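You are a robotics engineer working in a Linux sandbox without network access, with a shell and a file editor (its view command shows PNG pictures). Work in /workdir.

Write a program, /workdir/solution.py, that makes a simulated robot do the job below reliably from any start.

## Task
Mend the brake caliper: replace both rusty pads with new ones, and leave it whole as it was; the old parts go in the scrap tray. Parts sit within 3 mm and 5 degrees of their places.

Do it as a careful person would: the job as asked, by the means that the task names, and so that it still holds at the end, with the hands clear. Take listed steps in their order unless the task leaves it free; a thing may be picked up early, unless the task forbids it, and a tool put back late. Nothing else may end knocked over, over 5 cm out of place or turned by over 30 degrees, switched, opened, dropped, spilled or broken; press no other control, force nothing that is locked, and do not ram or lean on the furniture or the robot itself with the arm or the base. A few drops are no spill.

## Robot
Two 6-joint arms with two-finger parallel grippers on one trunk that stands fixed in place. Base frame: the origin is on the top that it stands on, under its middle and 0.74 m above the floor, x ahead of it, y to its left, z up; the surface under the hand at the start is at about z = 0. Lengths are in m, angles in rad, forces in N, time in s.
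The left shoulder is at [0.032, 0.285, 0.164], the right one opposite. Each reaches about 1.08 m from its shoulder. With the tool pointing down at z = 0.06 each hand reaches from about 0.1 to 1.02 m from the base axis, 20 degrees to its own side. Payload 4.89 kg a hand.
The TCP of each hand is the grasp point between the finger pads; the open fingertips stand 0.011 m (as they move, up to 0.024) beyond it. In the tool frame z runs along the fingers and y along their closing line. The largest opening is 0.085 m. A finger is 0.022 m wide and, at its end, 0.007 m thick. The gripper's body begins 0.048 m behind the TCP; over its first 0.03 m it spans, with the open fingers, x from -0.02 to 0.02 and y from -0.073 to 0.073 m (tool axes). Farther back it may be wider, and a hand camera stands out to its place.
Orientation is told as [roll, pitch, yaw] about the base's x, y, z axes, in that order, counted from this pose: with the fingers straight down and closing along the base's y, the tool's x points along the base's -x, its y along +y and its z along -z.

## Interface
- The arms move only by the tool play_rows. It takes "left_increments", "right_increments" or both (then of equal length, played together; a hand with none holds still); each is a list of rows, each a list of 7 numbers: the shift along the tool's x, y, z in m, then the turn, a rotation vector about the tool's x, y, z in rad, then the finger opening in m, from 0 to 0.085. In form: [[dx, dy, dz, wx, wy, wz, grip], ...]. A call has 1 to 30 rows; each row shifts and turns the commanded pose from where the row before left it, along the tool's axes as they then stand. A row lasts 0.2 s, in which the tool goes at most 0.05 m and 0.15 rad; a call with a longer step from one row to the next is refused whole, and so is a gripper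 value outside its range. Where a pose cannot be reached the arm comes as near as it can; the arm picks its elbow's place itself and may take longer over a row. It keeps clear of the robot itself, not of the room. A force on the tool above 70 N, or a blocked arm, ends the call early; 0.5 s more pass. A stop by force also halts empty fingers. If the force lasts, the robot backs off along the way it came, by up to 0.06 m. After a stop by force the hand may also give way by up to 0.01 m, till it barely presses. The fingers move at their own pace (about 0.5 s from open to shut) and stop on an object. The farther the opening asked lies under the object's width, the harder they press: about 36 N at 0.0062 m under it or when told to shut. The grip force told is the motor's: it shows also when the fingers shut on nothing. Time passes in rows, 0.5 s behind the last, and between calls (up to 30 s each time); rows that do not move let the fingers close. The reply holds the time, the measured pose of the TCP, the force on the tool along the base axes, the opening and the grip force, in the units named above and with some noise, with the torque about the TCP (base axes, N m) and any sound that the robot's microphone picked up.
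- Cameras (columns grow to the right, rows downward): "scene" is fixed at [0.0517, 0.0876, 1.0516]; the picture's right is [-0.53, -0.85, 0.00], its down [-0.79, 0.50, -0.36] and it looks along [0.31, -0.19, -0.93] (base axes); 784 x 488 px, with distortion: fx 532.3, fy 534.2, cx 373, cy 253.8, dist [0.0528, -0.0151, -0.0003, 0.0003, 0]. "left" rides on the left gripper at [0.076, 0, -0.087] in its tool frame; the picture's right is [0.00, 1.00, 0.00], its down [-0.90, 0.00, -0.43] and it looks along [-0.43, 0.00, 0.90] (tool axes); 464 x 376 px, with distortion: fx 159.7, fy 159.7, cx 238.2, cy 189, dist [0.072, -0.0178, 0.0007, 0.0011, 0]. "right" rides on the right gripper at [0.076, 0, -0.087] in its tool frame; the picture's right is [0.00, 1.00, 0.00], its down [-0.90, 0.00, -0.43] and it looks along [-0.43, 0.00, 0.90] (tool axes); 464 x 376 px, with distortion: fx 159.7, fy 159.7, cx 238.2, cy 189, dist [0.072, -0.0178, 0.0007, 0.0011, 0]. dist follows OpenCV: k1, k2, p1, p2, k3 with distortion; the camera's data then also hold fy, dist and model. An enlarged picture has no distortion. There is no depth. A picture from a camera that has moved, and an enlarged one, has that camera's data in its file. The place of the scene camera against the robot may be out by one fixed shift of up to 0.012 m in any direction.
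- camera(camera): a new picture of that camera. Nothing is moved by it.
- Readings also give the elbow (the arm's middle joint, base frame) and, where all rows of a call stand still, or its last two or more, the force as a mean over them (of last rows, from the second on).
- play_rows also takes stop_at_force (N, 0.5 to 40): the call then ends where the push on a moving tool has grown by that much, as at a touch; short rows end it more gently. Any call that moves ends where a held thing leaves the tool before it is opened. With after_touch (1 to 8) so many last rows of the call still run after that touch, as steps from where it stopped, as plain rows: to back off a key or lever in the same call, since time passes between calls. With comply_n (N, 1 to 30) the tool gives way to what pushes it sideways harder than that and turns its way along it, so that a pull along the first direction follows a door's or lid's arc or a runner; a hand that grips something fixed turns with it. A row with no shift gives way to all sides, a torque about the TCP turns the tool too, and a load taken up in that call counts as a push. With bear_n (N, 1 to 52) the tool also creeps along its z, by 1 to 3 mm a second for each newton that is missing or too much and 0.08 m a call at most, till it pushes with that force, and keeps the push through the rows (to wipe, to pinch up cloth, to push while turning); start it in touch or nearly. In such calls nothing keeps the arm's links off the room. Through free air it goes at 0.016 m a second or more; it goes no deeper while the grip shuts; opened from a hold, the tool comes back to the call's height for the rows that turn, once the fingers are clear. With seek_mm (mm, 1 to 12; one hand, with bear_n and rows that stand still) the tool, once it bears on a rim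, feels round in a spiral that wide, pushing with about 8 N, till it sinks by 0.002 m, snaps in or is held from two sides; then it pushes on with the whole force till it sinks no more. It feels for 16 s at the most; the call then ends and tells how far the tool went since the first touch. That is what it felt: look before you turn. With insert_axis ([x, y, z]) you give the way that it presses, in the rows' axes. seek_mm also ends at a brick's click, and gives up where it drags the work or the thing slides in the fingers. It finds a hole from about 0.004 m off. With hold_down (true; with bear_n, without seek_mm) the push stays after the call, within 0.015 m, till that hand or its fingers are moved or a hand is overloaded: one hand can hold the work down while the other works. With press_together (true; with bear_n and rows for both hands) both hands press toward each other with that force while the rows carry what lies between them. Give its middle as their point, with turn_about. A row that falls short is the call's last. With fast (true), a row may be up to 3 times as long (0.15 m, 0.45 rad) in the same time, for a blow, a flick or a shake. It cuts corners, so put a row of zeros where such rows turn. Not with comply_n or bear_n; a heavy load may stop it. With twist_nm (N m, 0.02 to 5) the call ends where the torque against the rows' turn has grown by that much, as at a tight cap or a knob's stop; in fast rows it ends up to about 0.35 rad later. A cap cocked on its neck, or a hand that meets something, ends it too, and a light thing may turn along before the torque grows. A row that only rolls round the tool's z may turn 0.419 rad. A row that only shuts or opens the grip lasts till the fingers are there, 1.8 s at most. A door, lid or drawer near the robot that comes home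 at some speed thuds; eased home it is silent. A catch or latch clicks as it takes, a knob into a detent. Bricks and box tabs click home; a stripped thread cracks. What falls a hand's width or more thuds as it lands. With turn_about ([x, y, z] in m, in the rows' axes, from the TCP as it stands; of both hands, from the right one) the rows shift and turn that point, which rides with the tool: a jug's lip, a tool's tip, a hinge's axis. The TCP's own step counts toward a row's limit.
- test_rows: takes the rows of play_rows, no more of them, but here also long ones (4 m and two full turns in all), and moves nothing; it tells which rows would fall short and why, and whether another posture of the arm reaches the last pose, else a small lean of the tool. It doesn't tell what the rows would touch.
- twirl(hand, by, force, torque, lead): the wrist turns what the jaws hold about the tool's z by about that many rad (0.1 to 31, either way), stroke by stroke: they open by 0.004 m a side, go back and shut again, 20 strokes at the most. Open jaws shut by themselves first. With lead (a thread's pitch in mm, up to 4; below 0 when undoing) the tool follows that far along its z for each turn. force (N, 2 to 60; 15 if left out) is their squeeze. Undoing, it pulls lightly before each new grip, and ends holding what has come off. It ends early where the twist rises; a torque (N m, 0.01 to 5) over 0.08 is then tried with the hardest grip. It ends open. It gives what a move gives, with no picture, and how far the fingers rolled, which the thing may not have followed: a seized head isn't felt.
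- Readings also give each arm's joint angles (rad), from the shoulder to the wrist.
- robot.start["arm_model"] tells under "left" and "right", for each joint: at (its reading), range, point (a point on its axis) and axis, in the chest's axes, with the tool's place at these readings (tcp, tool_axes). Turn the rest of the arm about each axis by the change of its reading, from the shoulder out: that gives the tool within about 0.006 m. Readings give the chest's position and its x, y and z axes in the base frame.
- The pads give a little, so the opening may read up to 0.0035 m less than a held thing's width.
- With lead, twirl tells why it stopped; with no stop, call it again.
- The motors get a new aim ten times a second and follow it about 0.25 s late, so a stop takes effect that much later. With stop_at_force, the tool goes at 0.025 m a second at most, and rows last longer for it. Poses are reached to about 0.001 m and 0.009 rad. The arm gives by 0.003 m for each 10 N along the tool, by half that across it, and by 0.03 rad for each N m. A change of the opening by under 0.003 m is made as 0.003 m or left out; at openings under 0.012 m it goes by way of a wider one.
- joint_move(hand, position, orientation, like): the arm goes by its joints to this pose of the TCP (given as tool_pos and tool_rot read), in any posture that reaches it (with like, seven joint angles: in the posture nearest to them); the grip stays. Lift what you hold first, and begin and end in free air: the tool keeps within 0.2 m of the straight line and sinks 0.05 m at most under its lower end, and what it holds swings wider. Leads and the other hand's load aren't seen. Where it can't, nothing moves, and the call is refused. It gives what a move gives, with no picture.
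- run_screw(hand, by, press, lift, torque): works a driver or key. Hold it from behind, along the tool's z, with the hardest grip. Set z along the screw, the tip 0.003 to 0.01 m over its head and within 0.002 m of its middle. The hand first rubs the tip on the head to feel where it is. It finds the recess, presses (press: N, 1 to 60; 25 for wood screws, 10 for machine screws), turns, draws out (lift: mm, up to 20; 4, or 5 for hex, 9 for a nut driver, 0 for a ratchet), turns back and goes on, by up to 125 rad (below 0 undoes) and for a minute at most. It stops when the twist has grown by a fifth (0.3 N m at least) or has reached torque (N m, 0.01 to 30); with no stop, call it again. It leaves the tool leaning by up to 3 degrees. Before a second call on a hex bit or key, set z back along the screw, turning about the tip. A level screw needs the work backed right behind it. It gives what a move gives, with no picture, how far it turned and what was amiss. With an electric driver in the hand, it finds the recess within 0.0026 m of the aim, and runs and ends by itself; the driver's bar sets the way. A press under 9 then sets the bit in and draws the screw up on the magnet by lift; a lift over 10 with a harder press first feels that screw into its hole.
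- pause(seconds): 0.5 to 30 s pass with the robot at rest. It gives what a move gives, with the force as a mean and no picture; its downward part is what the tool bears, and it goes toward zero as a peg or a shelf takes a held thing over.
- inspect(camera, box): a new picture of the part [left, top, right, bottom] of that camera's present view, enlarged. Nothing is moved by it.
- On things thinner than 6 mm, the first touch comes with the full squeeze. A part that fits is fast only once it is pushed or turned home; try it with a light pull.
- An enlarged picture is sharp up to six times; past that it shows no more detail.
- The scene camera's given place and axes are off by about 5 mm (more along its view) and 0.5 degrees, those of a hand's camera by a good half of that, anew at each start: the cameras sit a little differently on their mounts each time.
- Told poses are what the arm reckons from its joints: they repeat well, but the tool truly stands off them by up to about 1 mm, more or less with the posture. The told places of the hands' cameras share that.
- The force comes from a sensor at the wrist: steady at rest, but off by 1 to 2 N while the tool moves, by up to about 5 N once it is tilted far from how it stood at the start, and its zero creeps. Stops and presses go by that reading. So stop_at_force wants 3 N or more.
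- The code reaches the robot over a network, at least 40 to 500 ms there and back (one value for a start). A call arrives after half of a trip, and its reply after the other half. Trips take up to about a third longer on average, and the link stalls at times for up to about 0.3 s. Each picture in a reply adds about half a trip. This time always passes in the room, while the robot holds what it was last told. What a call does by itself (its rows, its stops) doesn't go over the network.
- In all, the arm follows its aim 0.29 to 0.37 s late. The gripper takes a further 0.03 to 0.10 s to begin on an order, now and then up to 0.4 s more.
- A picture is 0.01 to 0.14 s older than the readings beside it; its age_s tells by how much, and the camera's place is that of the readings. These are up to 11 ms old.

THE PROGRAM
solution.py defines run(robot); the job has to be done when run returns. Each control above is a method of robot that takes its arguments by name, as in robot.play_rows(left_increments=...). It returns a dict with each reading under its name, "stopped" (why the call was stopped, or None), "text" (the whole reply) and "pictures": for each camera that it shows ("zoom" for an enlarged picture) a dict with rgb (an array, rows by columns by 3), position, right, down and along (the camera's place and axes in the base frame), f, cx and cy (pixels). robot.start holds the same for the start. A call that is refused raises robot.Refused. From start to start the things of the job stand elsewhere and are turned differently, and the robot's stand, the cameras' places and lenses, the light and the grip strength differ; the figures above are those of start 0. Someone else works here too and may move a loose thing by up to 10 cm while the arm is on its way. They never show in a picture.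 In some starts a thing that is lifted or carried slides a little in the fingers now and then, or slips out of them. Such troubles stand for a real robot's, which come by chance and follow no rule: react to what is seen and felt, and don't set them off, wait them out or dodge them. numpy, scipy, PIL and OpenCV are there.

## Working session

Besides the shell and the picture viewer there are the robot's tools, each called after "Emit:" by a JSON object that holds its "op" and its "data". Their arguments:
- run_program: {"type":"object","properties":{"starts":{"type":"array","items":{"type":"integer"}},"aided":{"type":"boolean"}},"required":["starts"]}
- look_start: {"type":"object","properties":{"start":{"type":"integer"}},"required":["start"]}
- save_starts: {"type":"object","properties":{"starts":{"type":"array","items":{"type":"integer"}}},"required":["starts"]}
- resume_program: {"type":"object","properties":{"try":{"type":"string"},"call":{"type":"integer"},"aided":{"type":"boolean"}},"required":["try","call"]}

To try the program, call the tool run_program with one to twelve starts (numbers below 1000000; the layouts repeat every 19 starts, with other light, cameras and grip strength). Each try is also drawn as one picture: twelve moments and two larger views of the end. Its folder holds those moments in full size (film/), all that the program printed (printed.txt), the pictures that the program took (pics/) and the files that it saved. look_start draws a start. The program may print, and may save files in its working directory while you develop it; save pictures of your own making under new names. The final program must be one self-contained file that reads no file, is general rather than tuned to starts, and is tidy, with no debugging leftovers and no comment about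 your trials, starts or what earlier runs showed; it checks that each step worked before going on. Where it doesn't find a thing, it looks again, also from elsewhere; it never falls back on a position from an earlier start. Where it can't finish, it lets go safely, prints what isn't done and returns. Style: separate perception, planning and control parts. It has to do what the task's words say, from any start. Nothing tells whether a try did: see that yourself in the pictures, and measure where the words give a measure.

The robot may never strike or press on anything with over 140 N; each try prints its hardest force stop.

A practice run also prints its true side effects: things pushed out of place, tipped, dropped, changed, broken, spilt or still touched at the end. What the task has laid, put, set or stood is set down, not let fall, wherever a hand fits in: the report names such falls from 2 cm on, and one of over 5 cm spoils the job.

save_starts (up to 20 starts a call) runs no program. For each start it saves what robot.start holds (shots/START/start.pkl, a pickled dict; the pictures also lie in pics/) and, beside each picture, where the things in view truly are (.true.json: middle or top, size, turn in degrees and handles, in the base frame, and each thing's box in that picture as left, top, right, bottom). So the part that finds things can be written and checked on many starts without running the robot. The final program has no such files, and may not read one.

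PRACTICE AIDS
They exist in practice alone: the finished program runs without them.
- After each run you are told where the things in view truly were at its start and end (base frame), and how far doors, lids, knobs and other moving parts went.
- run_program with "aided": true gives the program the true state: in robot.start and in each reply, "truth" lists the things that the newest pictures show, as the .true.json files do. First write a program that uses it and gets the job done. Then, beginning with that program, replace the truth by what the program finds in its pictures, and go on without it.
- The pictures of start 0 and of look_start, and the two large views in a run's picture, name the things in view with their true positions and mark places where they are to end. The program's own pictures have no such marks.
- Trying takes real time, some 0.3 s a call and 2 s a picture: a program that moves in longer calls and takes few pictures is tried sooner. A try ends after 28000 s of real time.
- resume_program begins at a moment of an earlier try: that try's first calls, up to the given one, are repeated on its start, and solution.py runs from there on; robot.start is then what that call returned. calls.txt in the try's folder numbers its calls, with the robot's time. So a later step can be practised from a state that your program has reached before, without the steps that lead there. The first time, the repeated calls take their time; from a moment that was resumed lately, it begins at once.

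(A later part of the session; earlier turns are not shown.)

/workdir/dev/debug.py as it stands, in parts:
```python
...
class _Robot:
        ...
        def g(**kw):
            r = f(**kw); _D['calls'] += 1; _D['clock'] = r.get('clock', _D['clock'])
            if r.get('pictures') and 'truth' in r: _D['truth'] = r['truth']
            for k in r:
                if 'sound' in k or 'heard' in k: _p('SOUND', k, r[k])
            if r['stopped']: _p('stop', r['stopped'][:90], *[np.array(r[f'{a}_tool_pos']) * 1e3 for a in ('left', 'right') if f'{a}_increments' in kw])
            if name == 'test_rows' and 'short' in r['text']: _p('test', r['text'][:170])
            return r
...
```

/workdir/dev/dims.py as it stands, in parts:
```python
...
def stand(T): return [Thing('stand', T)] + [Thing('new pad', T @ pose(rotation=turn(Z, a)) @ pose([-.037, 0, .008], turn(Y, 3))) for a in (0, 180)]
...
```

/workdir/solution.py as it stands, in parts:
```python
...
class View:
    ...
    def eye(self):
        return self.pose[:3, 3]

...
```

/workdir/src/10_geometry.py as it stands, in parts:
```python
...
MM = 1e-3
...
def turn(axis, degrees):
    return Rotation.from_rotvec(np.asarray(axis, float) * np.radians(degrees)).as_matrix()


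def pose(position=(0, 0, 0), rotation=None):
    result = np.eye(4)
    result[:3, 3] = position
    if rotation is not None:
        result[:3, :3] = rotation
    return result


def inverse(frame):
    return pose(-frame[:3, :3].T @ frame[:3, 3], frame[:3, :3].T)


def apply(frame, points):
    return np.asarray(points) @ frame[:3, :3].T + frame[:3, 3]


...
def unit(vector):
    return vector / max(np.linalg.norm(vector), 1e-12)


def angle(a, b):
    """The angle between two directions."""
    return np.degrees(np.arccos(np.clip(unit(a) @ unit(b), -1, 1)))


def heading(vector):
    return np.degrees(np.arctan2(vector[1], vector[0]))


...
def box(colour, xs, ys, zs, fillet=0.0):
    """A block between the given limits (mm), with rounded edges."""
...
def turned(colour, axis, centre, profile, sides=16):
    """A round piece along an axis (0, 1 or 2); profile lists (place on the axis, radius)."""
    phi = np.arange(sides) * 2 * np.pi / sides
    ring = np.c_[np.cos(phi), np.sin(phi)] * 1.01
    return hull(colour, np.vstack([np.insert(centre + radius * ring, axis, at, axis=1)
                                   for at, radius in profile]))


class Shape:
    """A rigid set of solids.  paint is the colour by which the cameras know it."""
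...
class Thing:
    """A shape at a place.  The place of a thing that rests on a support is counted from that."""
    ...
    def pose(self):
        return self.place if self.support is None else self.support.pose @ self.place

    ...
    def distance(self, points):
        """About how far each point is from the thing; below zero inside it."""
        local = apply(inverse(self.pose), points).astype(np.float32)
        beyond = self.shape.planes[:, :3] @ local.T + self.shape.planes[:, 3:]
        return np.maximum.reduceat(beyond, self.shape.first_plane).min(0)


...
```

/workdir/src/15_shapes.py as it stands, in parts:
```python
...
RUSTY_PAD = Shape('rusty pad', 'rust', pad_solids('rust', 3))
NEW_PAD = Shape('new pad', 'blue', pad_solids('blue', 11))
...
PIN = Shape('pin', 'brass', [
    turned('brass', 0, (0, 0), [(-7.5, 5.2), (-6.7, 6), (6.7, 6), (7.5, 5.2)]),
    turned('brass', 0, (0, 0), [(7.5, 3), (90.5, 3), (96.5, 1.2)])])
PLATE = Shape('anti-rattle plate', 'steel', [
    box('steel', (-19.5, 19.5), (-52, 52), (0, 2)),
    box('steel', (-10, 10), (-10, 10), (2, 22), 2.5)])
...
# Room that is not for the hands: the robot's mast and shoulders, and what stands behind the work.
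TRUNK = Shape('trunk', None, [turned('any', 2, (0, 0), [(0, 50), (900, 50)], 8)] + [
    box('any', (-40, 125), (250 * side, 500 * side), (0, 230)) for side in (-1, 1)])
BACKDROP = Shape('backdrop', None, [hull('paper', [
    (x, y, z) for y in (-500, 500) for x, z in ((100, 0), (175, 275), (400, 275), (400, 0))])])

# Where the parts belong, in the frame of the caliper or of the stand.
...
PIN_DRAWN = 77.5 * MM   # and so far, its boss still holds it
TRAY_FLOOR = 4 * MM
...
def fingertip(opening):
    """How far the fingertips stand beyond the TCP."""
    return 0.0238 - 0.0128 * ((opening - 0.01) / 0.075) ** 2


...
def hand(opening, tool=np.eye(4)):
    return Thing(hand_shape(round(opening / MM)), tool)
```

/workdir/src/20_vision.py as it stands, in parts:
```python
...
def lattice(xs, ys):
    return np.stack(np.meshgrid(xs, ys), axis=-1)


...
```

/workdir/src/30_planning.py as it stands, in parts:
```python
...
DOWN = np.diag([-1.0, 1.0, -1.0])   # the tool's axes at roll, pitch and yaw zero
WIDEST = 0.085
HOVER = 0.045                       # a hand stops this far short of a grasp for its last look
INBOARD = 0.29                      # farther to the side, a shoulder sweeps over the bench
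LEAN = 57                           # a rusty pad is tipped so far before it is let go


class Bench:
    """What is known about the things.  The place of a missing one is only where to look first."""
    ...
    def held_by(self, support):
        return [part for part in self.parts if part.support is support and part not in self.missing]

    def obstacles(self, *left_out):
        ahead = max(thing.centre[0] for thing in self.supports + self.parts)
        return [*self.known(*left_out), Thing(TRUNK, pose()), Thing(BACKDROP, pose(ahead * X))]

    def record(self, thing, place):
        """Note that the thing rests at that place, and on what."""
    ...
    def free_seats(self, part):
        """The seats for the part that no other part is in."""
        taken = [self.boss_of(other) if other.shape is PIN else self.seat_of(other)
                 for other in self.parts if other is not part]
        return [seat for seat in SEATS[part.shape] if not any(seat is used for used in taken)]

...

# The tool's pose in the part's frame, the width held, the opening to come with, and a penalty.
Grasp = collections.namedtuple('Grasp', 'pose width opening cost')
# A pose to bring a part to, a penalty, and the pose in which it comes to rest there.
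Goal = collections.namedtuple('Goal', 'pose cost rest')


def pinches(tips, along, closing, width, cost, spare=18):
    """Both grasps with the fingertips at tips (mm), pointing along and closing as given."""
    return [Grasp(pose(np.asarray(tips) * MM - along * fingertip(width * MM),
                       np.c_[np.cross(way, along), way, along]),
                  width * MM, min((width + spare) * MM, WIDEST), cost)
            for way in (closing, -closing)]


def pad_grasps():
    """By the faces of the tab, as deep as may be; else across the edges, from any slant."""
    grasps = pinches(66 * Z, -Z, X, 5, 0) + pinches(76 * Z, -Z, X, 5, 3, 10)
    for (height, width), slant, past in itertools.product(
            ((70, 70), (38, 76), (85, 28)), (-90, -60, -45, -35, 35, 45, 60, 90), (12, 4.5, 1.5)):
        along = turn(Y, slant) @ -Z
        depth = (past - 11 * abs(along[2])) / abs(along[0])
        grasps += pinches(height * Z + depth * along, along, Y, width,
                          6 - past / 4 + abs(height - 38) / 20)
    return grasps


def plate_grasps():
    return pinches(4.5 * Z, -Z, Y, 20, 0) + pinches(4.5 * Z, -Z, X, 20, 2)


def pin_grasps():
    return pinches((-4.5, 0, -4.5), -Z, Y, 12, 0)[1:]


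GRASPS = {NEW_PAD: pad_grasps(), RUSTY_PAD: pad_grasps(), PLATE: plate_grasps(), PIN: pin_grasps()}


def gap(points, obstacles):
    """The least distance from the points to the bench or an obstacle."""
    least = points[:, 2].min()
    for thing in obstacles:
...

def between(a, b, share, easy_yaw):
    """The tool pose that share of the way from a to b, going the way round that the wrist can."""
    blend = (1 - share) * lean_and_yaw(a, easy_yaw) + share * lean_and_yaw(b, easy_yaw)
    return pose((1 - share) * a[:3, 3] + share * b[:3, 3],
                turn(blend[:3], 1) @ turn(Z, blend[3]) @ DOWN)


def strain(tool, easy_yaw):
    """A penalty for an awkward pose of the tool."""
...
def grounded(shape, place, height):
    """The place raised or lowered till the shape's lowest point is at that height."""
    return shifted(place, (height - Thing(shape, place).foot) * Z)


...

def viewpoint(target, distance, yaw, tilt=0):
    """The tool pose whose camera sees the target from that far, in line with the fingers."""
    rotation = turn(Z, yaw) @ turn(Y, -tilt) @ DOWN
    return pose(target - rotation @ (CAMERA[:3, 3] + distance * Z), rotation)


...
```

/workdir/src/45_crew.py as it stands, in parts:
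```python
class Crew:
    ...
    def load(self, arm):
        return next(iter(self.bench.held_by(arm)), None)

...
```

View /workdir/shots/2/pics/000_scene.png

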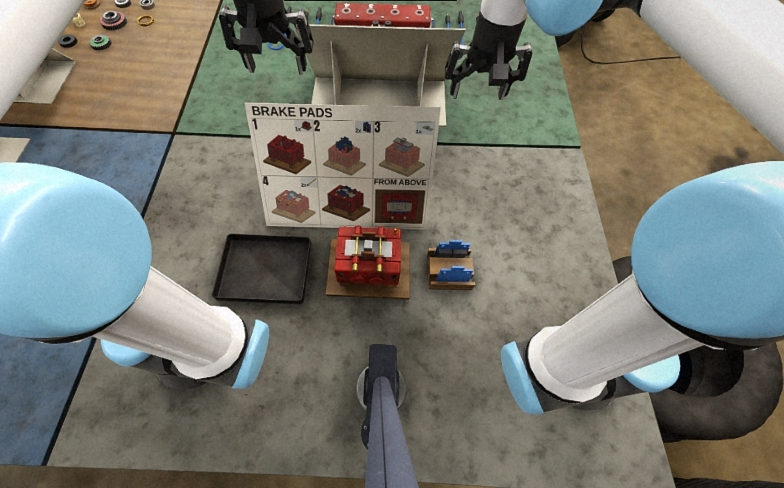

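```bash
cd /workdir && rm -f .gitignore; mkdir -p bak; python - <<'E'
def sub(f, a, b, n=1):
    s=open(f).read(); assert a in s, (f,a); open(f,'w').write(s.replace(a,b,n))
f='src/15_shapes.py'
s=open(f).read()
a=s.index('TRUNK = '); b=s.index('BACKDROP = ')
s=s[:a]+'''TRUNK = Shape('trunk', None, [
    turned('any', 2, (0, 0), [(0, 68), (130, 68)], 8),
    turned('any', 2, (0, 0), [(0, 42), (900, 42)], 8),
    box('any', (-40, 125), (250, 500), (0, 230)), box('any', (-40, 125), (-250, -500), (0, 230))])
'''+s[b:]
open(f,'w').write(s)

f='src/30_planning.py'
s=open(f).read()
a=s.index("# The tool's pose in the part's frame")
head=s[:a].replace("LEAN = 57                           # a rusty pad is tipped so far before it is let go\n",
"""ABOVE_ALL = 0.15                    # nothing on the bench is higher, wherever it has been moved
MEETING = np.array([0.3, 0, 0.26])  # where one hand takes a part over from the other
""")
open(f,'w').write(head)
open('src/32_grasps.py','w').write('''# The tool's pose in the part's frame, the width held, the opening to come with, and a penalty.
Grasp = collections.namedtuple('Grasp', 'pose width opening cost')
# A pose to bring a part to, the pose in which it comes to rest there, a penalty, and how far
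# the tool may lean.
Goal = collections.namedtuple('Goal', 'pose rest cost most_lean')


def pinch(site, closing, width, along, depth, cost=0.0):
    """The grasp whose fingers point along as given and end depth beyond the site (all in mm)."""
    tips = (np.asarray(site) + depth * along) * MM
    return Grasp(pose(tips - along * fingertip(width * MM),
                      np.c_[np.cross(closing, along), closing, along]),
                 width * MM, min((width + 14) * MM, WIDEST), cost)


PIN_GRASP = pinch((-4.5, 0, 0), -Y, 12, -Z, 4.5)


def sites(shape):
    """Where a part can be pinched: a spot, the closing line, the width, depths and a penalty."""
    if shape is PIN:
        return [((-4.5, 0, 0), Y, 12, (4.5, 2), 0), ((45, 0, 0), Y, 6, (4.5, 1.5), 4),
                ((75, 0, 0), Y, 6, (4.5, 1.5), 4)]
    if shape is PLATE:
        return [((0, 0, 14.5), Y, 20, (10, 5, 0), 0), ((0, 0, 14.5), X, 20, (10, 5), 3)] + [
            ((0, y, 1), closing, width, (12, 3, -7), 3)
            for y in (-42, 42) for closing, width in ((X, 39), (Z, 2))]
    thickness = np.ptp(shape.points[:, 0]) / MM
    return [((0, 0, 78), X, 5, (12, 2), 0), ((thickness / 2 - 2.5, 0, 27), X, thickness, (-12,), 3),
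            ((0, 0, 30), Y, 76, (12, 5, 1.5), 3), ((0, 0, 70), Y, 70, (12, 5, 1.5), 6),
            ((0, 26, 39), Z, 78, (12, 5, 1.5), 6), ((0, -26, 39), Z, 78, (12, 5, 1.5), 6)]


@functools.lru_cache(maxsize=None)
def grasps_of(shape):
    """The pinches from all round each site in which the fingers meet the part and just that."""
    grasps = []
    for site, closing, width, depths, cost in sites(shape):
        for degrees, depth, flip in itertools.product(range(0, 360, 30), depths, (1, -1)):
            along = turn(closing, degrees) @ np.roll(closing, 1)
            grasp = pinch(site, flip * closing, width, along, depth,
                          cost + (depths[0] - depth) / 4 + (degrees % 90 > 0))
            room = hand(grasp.width, grasp.pose).distance(shape.skin)
            if room.min() > -0.6 * MM and np.sum(room < 0.6 * MM) >= 4:
                grasps.append(grasp)
    return sorted(grasps, key=lambda grasp: grasp.cost)


def lean_and_yaw(tool, easy_yaw):
    """The tool's lean from straight down (a rotation vector), and its yaw near easy_yaw."""
    axis, degrees = unit(np.cross(-Z, tool[:3, 2])), angle(-Z, tool[:3, 2])
    yaw = heading(turn(axis, -degrees) @ -tool[:3, 0])
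    return np.r_[axis * degrees, (yaw - easy_yaw + 180) % 360 - 180 + easy_yaw]


def strain(tool, easy_yaw):
    """A penalty for an awkward pose of the tool."""
    *lean, yaw = lean_and_yaw(tool, easy_yaw)
    lean = np.linalg.norm(lean)
    return lean / 30 + (lean / 45) ** 4 + ((yaw - easy_yaw) / 90) ** 2


def hand_fits(grasp, place, obstacles):
    """Whether the hand has room to come to the grasp, and to shut, with the part at that place."""
    stages = ((grasp.opening, 0), (grasp.width, 0), (grasp.opening, HOVER / 2),
              (grasp.opening, HOVER))
    return all(gap(apply(place @ grasp.pose @ pose(-back * Z), hand(opening).shape.skin),
                   obstacles) > -0.7 * MM for opening, back in stages)


def takings(part, grasps, obstacles, easy_yaw):
    """The grasps with which a hand can take the part where it is, best first."""
    grasps = [grasp._replace(cost=grasp.cost + strain(part.pose @ grasp.pose, easy_yaw))
              for grasp in grasps]
    return [grasp for grasp in sorted(grasps, key=lambda grasp: grasp.cost)
            if grasp.cost < 18 and hand_fits(grasp, part.pose, obstacles)]


def leavings(grasps, goals, obstacles, easy_yaw):
    """The pairs of a grasp and a goal at which a hand can leave the part, best first."""
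    pairs = [(grasp.cost + goal.cost + strain(goal.pose @ grasp.pose, easy_yaw), grasp, goal)
             for grasp in grasps for goal in goals
             if -goal.pose[2, :3] @ grasp.pose[:3, 2] > np.cos(np.radians(goal.most_lean))]
    for _, grasp, goal in sorted(pairs, key=lambda pair: pair[0]):
        if hand_fits(grasp, goal.pose, obstacles):
            yield grasp, goal


def agree(a, b):
    """Whether two hands can hold a part with these grasps at once."""
    return 55 < angle(a.pose[:3, 2], b.pose[:3, 2]) < 125 and hand(a.opening, a.pose).distance(
        apply(b.pose, hand(b.opening).shape.skin)).min() > 4 * MM


def relays(shape, firsts, lasts):
    """Pairs of one of the first grasps and a grasp for the other hand to take the part over
    with: one of the last grasps, or else one from which a further handing over leads to those."""
    for first, last in itertools.product(firsts, lasts):
        if agree(first, last):
            yield first, last
    middles = [grasp for grasp in grasps_of(shape) if any(agree(grasp, last) for last in lasts)]
    for first, middle in itertools.product(firsts, middles):
        if agree(first, middle):
            yield first, middle


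def meeting_place(shape, left, right):
    """The part's pose at which both grasps hold it with each hand leaning in from its side."""
    a, b = left.pose[:3, 2], right.pose[:3, 2]
    up, across = -unit(a + b), unit(b - a)
    return pose(MEETING, np.array([np.cross(across, up), across, up])) @ pose(-shape.middle)


def way_in(shape):
    """The places, in the frame of a part's seat, that lead into the seat.  A pad passes the
    bosses on their inner side before it goes down its slot."""
    ways = {PLATE: [(0, 0, 50), (0, 0, 34), (0, 0, 20), (0, 0, 1)],
            NEW_PAD: [(3, 0, 105), (3, 0, 68), (-0.3, 0, 65), (-0.3, 0, 42)],
            PIN: [(-97, 0, 0), (-84, 0, 0)]}
    return [pose(np.array(spot) * MM) for spot in ways[shape]]


def seat_goals(bench, part):
    """The free seats; a pin is only brought up to its seat, and the plate is best not turned."""
    short = way_in(PIN)[0] if part.shape is PIN else pose()
    return [Goal(bench.caliper.pose @ seat @ short, bench.caliper.pose @ seat,
                 2 * index * (part.shape is PLATE), 20)
            for index, seat in enumerate(bench.free_seats(part))]


def layings(shape, spot, cost):
    """The ways to lay a part down at a spot.  A pad comes to lie flat along the spot's y; it may
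    be stood on its foot and tipped most of the way, where the fingers hold its faces."""
    if shape in (PLATE, PIN):
        turns = [(np.eye(3), np.eye(3))]
    else:
        turns = [(turn(X, -lean) @ turn(Z, face), turn(X, -90) @ turn(Z, face))
                 for lean in (57, 90) for face in (90, -90)]
    return [Goal(*(grounded(shape, spot @ pose(rotation=each), spot[2, 3]) for each in pair),
                 cost, 70) for pair in turns]


def tray_goals(bench, pad):
    """Ways to lay a pad in the tray, beside rather than on the other one."""
    goals, others = [], [other for other in bench.held_by(bench.tray) if other is not pad]
    for yaw, across, along in itertools.product((0, 180), (-31, 31), (-24, -86)):
        spot = (bench.tray.pose @ pose(rotation=turn(Z, yaw))
                @ pose((across * MM, along * MM, TRAY_FLOOR)))
        room = min([0.1] + [np.linalg.norm(apply(spot, 0.046 * Y) - other.centre)
                            for other in others])
        goals += layings(pad.shape, spot, (0.1 - room) * 100 - along / 100)
    return goals


def bench_goals(bench, part):
    """Ways to lay a part on a free piece of the bench near the caliper."""
    caliper = bench.caliper.pose
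    spots = lattice(np.arange(0.12, caliper[0, 3] + 0.04, 0.02), np.arange(-INBOARD, 0.2, 0.02))
    spots = np.c_[spots.reshape(-1, 2), np.zeros(spots[..., 0].size)]
    room = np.min([thing.distance(spots + height * Z) for thing in bench.obstacles(part)
                   for height in (0.005, 0.119)], axis=0)
    costs = 10 * np.linalg.norm(spots - caliper[:3, 3], axis=1) + 80 * np.maximum(0.09 - room, 0)
    goals = [goal for index in costs.argsort()[:6] for yaw in range(0, 360, 90) for goal in
             layings(part.shape, pose(spots[index], turn(Z, yaw) @ caliper[:3, :3]), costs[index])]
    return [goal for goal in goals if min(
        thing.distance(apply(goal.rest, part.shape.skin)).min()
        for thing in bench.obstacles(part)) > 0.008]


''')
open('src/34_ways.py','w').write('''def between(a, b, share, easy_yaw):
    """The tool pose that share of the way from a to b, going the way round that the wrist can."""
    blend = (1 - share) * lean_and_yaw(a, easy_yaw) + share * lean_and_yaw(b, easy_yaw)
    return pose((1 - share) * a[:3, 3] + share * b[:3, 3],
                turn(blend[:3], 1) @ turn(Z, blend[3]) @ DOWN)


'''+s[s.index('def viewpoint'):])
E
cat > /tmp/t.py <<'E'
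import glob,time
exec(''.join(open(f).read() for f in sorted(glob.glob('/workdir/src/[123]*.py'))))
np.set_printoptions(precision=1,suppress=True)
for sh in (PIN,PLATE,RUSTY_PAD,NEW_PAD):
    t=time.time(); g=grasps_of(sh); print(sh.name,len(g),len(sh.skin),time.time()-t, collections.Counter(round(x.width*1e3) for x in g))
b=Bench(); b.missing=[]; b.caliper.place=pose((.28,-.06,0)); b.tray.place=pose((.265,.195,0)); b.stand.place=pose((.221,-.297,0))
def d(g): return f"w{g.width*1e3:.0f} at{g.pose[:3,3]*1e3} z{g.pose[:3,2]} c{g.cost:.1f}"
def test(part,goals,ey):
    t=time.time(); ob=b.obstacles(part); tk=takings(part,grasps_of(part.shape),ob,ey)
    r=next(leavings(tk,goals,ob,ey),None)
    if r: print(part.shape.name,len(tk),'direct',d(r[0]),r[1].pose[:3,3]*1e3,lean_and_yaw(r[1].pose@r[0].pose,ey),f'{time.time()-t:.1f}s'); return
    lasts=[g for g,_ in itertools.islice(leavings(grasps_of(part.shape),goals,ob,ey),4)]
    r=next(relays(part.shape,tk,lasts),None)
    print(part.shape.name,len(tk),'relay',r and (d(r[0]),d(r[1])),f'{time.time()-t:.1f}s')
for p in b.pins: p.place=p.place@pose(-PIN_DRAWN*X)
test(b.plate,bench_goals(b,b.plate),55)
def lay(p,R,xy=(.14,-.17,0)): b.record(p,grounded(p.shape,pose(xy,R)@pose(-p.shape.middle),0))
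for a in (0,115,180):
    lay(b.plate,turn(Y,a)); test(b.plate,seat_goals(b,b.plate),55)
for p in b.rusty_pads: test(p,tray_goals(b,p),-55)
lay(b.plate,np.eye(3),(.4,-.3,0))
for a in (90,-90,70):
    lay(p,turn(Y,a)); test(p,tray_goals(b,p),-55)
for p in b.rusty_pads: lay(p,turn(Y,90),(.265,.195,0))
for p in b.new_pads: test(p,seat_goals(b,p),55)
for a in (90,-90,70):
    lay(p,turn(Y,a)); test(p,seat_goals(b,p),55)
lay(p,turn(Y,90),(.265,.195,0))
p=b.pins[0]; lay(p,turn(Z,70)@turn(Y,2),(.14,-.1,0)); test(p,seat_goals(b,p),55)
E
python /tmp/t.py
```

```text
pin 82 215 0.023334503173828125 Counter({12: 44, 6: 38})
anti-rattle plate 242 347 0.05323219299316406 Counter({2: 98, 39: 82, 20: 62})
rusty pad 144 815 0.10337543487548828 Counter({78: 68, 5: 28, 8: 24, 70: 16, 76: 8})
new pad 144 855 0.10195446014404297 Counter({78: 68, 5: 28, 16: 24, 70: 16, 76: 8})
anti-rattle plate 18 direct w20 at[-0.   0.  28.1] z[ 0.  0. -1.] c0.4 [ 120. -170.    0.] [ 0. -0.  0.  0.] 0.7s
anti-rattle plate 23 direct w20 at[-0.   0.  28.1] z[ 0.  0. -1.] c0.4 [280. -60. 112.] [ 0. -0.  0.  0.] 0.3s
anti-rattle plate 11 relay ('w20 at[-18.6   0.   14.5] z[1. 0. 0.] c2.6', 'w2 at[ -0.  -62.7   1. ] z[0. 1. 0.] c5.2') 0.6s
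anti-rattle plate 3 relay ('w39 at[ 0.  42.  -8.9] z[0. 0. 1.] c3.2', 'w39 at[  0.  -51.9   1. ] z[0. 1. 0.] c3.0') 0.4s
rusty pad 28 direct w5 at[ 0.   0.  89.7] z[ 0. -0. -1.] c0.2 [234.  171.    6.7] [-57.  -0.   0.   0.] 0.6s
rusty pad 23 direct w5 at[ 0.   0.  89.7] z[ 0. -0. -1.] c0.2 [234.  171.    5.8] [-57.   0.   0.   0.] 0.4s
rusty pad 2 direct w78 at[-8.3 26.  39. ] z[1. 0. 0.] c7.9 [234.  171.    9.5] [ 0. -0.  0.  0.] 0.1s
rusty pad 3 direct w78 at[11.8 26.  39. ] z[-1.  0.  0.] c8.8 [296.  219.    6.5] [-0. -0.  0.  0.] 0.1s
rusty pad 4 direct w78 at[-11.8  26.   39. ] z[1. 0. 0.] c9.5 [234.  171.    9.5] [ 0. -0.  0.  0.] 0.1s
new pad 16 direct w70 at[-0.   0.  80.6] z[ 0.  0. -1.] c9.8 [304.5 -60.   50. ] [ 0.  0. -0.  0.] 0.2s
new pad 32 direct w5 at[ 0.   0.  89.7] z[ 0. -0. -1.] c0.3 [304.5 -60.   50. ] [ 0. -0.  0. 90.] 0.2s
new pad 3 relay ('w78 at[-1.3 26.  39. ] z[1. 0. 0.] c8.6', 'w16 at[  5.5 -35.7  27. ] z[0. 1. 0.] c3.0') 0.3s
new pad 3 relay ('w78 at[ 11.8 -26.   39. ] z[-1.  0.  0.] c8.8', 'w16 at[  5.5 -35.7  27. ] z[0. 1. 0.] c3.0') 0.2s
new pad 6 relay ('w78 at[-8.3 26.  39. ] z[1. 0. 0.] c8.6', 'w16 at[  5.5 -35.7  27. ] z[0. 1. 0.] c3.0') 0.3s
pin 4 direct w12 at[-4.5  0.  19.3] z[ 0.  0. -1.] c0.1 [131.7 -86.  119. ] [ 0. -0.  0.  0.] 0.1s
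```

```bash
cd /workdir && python - <<'E'
import json,glob,numpy as np,pickle
for s in range(19):
    seen={}
    for f in glob.glob(f'shots/{s}/pics/*.true.json'):
        for t in json.load(open(f))['things']:
            if t['name'] in('new blue pad',): seen[tuple(t['centre'])]=t['yaw']
            if t['name']=='four-piston caliper': cal=t['centre']
            if t['name']=='leaflet': lf=t['centre'],t['yaw']
    st=pickle.load(open(f'shots/{s}/start.pkl','rb')); m=st['arm_model']['right']
    j=m['joints'] if 'joints' in m else m
    out=[]
    for c,y in sorted(seen.items()):
        d=np.array(c[:2])-(0.06,-0.42); r=np.sqrt(d@d-0.133**2); h=np.degrees(np.arctan2(d[1],d[0])-np.arcsin(0.133/np.linalg.norm(d)))
        out.append(f'{c[:2]} yaw{y:.0f} r={r:.3f} h={h:.0f}')
    print(s,cal[:2],*out,'leaf',lf[0][:2],lf[1], np.round(st.get('chest position',st.get('chest_position',[0])),3))
print(m)
E
```

```text
0 [0.33, -0.01] (0.177, -0.247) yaw54 r=0.161 h=16 (0.224, -0.282) yaw-126 r=0.168 h=2 leaf [0.583, 0.084] -91.0 [-0.     0.     0.164]
1 [0.33, -0.06] (0.249, -0.332) yaw107 r=0.161 h=-15 (0.304, -0.315) yaw-73 r=0.230 h=-7 leaf [0.559, 0.016] -100.0 [-0.    -0.     0.164]
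2 [0.28, 0.04] (0.254, -0.159) yaw92 r=0.297 h=29 (0.312, -0.158) yaw-88 r=0.338 h=25 leaf [0.489, 0.106] -89.0 [0.    0.    0.164]
3 [0.28, -0.06] (0.192, -0.293) yaw82 r=0.126 h=-3 (0.25, -0.301) yaw-98 r=0.180 h=-4 leaf [0.519, -0.167] -77.0 [-0.    -0.     0.164]
4 [0.38, 0.04] (0.426, -0.197) yaw58 r=0.407 h=13 (0.475, -0.228) yaw-122 r=0.437 h=8 leaf [0.617, 0.153] -94.0 [ 0.    -0.     0.164]
5 [0.33, -0.06] (0.371, -0.311) yaw66 r=0.302 h=-4 (0.424, -0.335) yaw-114 r=0.349 h=-8 leaf [0.609, -0.051] -86.0 [-0.     0.     0.164]
6 [0.33, -0.06] (0.334, -0.21) yaw70 r=0.319 h=15 (0.388, -0.231) yaw-110 r=0.354 h=9 leaf [0.574, -0.011] -90.0 [-0.    -0.     0.164]
7 [0.33, 0.04] (0.34, -0.213) yaw69 r=0.322 h=14 (0.395, -0.234) yaw-111 r=0.359 h=9 leaf [0.569, 0.147] -89.0 [-0.    -0.     0.164]
8 [0.38, -0.06] (0.268, -0.282) yaw86 r=0.211 h=1 (0.326, -0.285) yaw-94 r=0.267 h=0 leaf [0.64, 0.057] -88.0 [0.    0.    0.164]
9 [0.38, -0.11] (0.323, -0.316) yaw102 r=0.250 h=-6 (0.379, -0.304) yaw-78 r=0.312 h=-3 leaf [0.646, -0.019] -87.0 [-0.     0.     0.164]
10 [0.33, 0.04] (0.17, -0.204) yaw107 r=0.203 h=30 (0.226, -0.187) yaw-73 r=0.253 h=27 leaf [0.601, 0.088] -87.0 [-0.    -0.     0.164]
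11 [0.33, -0.01] (0.296, -0.265) yaw118 r=0.249 h=5 (0.348, -0.238) yaw-62 r=0.314 h=9 leaf [0.583, -0.031] -91.0 [ 0.    -0.     0.164]
12 [0.38, -0.06] (0.414, -0.307) yaw57 r=0.347 h=-3 (0.463, -0.339) yaw-123 r=0.389 h=-8 leaf [0.64, -0.084] -92.0 [-0.     0.     0.164]
13 [0.33, -0.06] (0.254, -0.272) yaw67 r=0.205 h=4 (0.308, -0.295) yaw-113 r=0.244 h=-2 leaf [0.556, -0.068] -87.0 [-0.     0.     0.164]
14 [0.38, 0.04] (0.323, -0.181) yaw95 r=0.330 h=20 (0.381, -0.176) yaw-85 r=0.381 h=18 leaf [0.614, -0.029] -80.0 [ 0.    -0.     0.164]
15 [0.38, -0.06] (0.351, -0.284) yaw94 r=0.292 h=1 (0.409, -0.28) yaw-86 r=0.352 h=1 leaf [0.588, -0.117] -96.0 [-0.     0.     0.164]
16 [0.28, -0.06] (0.229, -0.323) yaw116 r=0.142 h=-13 (0.281, -0.298) yaw-64 r=0.215 h=-3 leaf [0.545, -0.095] -93.0 [-0.     0.     0.164]
17 [0.33, -0.06] (0.316, -0.294) yaw88 r=0.252 h=-2 (0.374, -0.296) yaw-92 r=0.310 h=-2 leaf [0.616, -0.071] -88.0 [-0.     0.     0.164]
18 [0.38, 0.04] (0.278, -0.148) yaw54 r=0.322 h=29 (0.325, -0.182) yaw-126 r=0.330 h=20 leaf [0.609, 0.14] -99.0 [-0.    -0.     0.164]
{'at': [0.22026, 0.06213, 0.0, 1.64864, 1.7113, 1.5701, 0.21921], 'range': [[-2.96706, 2.96706], [-1.65806, 1.95477], [0.0, 0.0], [0.03491, 2.86234], [-1.15192, 4.76475], [-2.96706, 2.96706], [-3.05433, 3.05433]], 'point': [[0.06, -0.42, 0.0], [0.0299, -0.2853, 0.0], [0.0299, -0.2853, 0.0], [0.0842, -0.4074, 0.4242], [0.463, -0.3226, 0.3695], [0.4353, -0.1987, 0.3695], [0.5329, -0.1768, 0.2696]], 'axis': [[0.0, 0.0, 1.0], [-0.2185, 0.9758, 0.0], [0.0, 0.0, 0.0], [-0.2185, 0.9758, 0.0], [0.2185, -0.9758, 0.0], [-0.9758, -0.2185, -0.0005], [0.0003, 0.0007, -1.0]], 'slides': [False, False, False, False, False, False, False], 'tcp': [0.5329, -0.1767, 0.1275], 'tool_axes': [[-1.0, -0.001, -0.0003],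 [-0.001, 1.0, 0.0007], [0.0003, 0.0007, -1.0]]}
```

```bash
cd /workdir && python - <<'E'
def sub(f, a, b, n=1):
    s=open(f).read(); assert a in s, (f,a); open(f,'w').write(s.replace(a,b,n))
sub('src/15_shapes.py','(-40, 125)','(-40, 108)',2)
f='src/32_grasps.py'
sub(f,'''            room = hand(grasp.width, grasp.pose).distance(shape.skin)
            if room.min() > -0.6 * MM and np.sum(room < 0.6 * MM) >= 4:
                grasps.append(grasp)
''','''            if bites(grasp, shape):
                grasps.append(grasp)
''')
sub(f,'''@functools.lru_cache(maxsize=None)
def grasps_of(shape):
    """The pinches from all round each site in which the fingers meet the part and just that."""
''','''def bites(grasp, shape):
    """Whether both fingers bear well on the part, and the hand meets it nowhere else."""
    face = lattice(np.arange(-10.5, 11), np.arange(-30.5, 0)).reshape(-1, 2) * MM
    face[:, 1] += fingertip(grasp.width)
    faces = [np.insert(face, 1, side * (grasp.width / 2 - 0.8 * MM), axis=1) for side in (-1, 1)]
    areas = [np.sum(Thing(shape, inverse(grasp.pose)).distance(face) < 0) for face in faces]
    return min(areas) > 15 and hand(grasp.width, grasp.pose).distance(shape.skin).min() > -0.6 * MM


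@functools.lru_cache(maxsize=None)
def grasps_of(shape):
    """The sound pinches from all round each site, best first."""
''')
E
python /tmp/t.py
```

```text
pin 124 215 0.04442191123962402 Counter({6: 80, 12: 44})
anti-rattle plate 262 347 0.09653306007385254 Counter({2: 108, 39: 92, 20: 62})
rusty pad 196 815 0.14925074577331543 Counter({78: 68, 76: 60, 5: 28, 8: 24, 70: 16})
new pad 196 855 0.1483449935913086 Counter({78: 68, 76: 60, 5: 28, 16: 24, 70: 16})
anti-rattle plate 18 direct w20 at[-0.   0.  28.1] z[ 0.  0. -1.] c0.4 [ 120. -170.    0.] [ 0. -0.  0.  0.] 0.6s
anti-rattle plate 25 direct w20 at[-0.   0.  28.1] z[ 0.  0. -1.] c0.4 [280. -60. 112.] [ 0. -0.  0.  0.] 0.3s
anti-rattle plate 11 relay ('w20 at[-18.6   0.   14.5] z[1. 0. 0.] c2.6', 'w2 at[ -0.  -62.7   1. ] z[0. 1. 0.] c5.2') 0.5s
anti-rattle plate 7 relay ('w39 at[  0.  -42.   -8.9] z[0. 0. 1.] c3.2', 'w39 at[ 0.  51.9  1. ] z[ 0. -1.  0.] c3.0') 0.4s
rusty pad 28 direct w5 at[ 0.   0.  89.7] z[ 0. -0. -1.] c0.2 [234.  171.    6.7] [-57.  -0.   0.   0.] 0.6s
rusty pad 23 direct w5 at[ 0.   0.  89.7] z[ 0. -0. -1.] c0.2 [234.  171.    5.8] [-57.   0.   0.   0.] 0.4s
rusty pad 10 direct w78 at[-8.3 26.  39. ] z[1. 0. 0.] c7.9 [234.  171.    9.5] [ 0. -0.  0.  0.] 0.2s
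rusty pad 5 direct w78 at[11.8 26.  39. ] z[-1.  0.  0.] c8.8 [296.  219.    6.5] [-0. -0.  0.  0.] 0.2s
rusty pad 16 direct w78 at[-11.8  26.   39. ] z[1. 0. 0.] c9.5 [234.  171.    9.5] [ 0. -0.  0.  0.] 0.4s
new pad 36 direct w5 at[ 0.   0.  89.7] z[ 0. -0. -1.] c0.3 [255.5 -60.   50. ] [-0. -0.  0. 90.] 0.3s
new pad 32 direct w5 at[ 0.   0.  89.7] z[ 0. -0. -1.] c0.3 [304.5 -60.   50. ] [ 0. -0.  0. 90.] 0.3s
new pad 25 relay ('w76 at[-1.9  0.  30. ] z[1. 0. 0.] c3.4', 'w5 at[ 0.   0.  89.7] z[ 0. -0. -1.] c0.0') 0.3s
new pad 5 relay ('w76 at[12.4  0.  30. ] z[-1.  0. -0.] c6.0', 'w5 at[ 0.   0.  89.7] z[ 0. -0. -1.] c0.0') 0.2s
new pad 27 relay ('w76 at[-1.9  0.  30. ] z[1. 0. 0.] c4.1', 'w5 at[ 0.   0.  89.7] z[ 0. -0. -1.] c0.0') 0.3s
pin 6 direct w12 at[-4.5  0.  19.3] z[ 0.  0. -1.] c0.1 [131.7 -86.  119. ] [ 0. -0.  0.  0.] 0.2s
```

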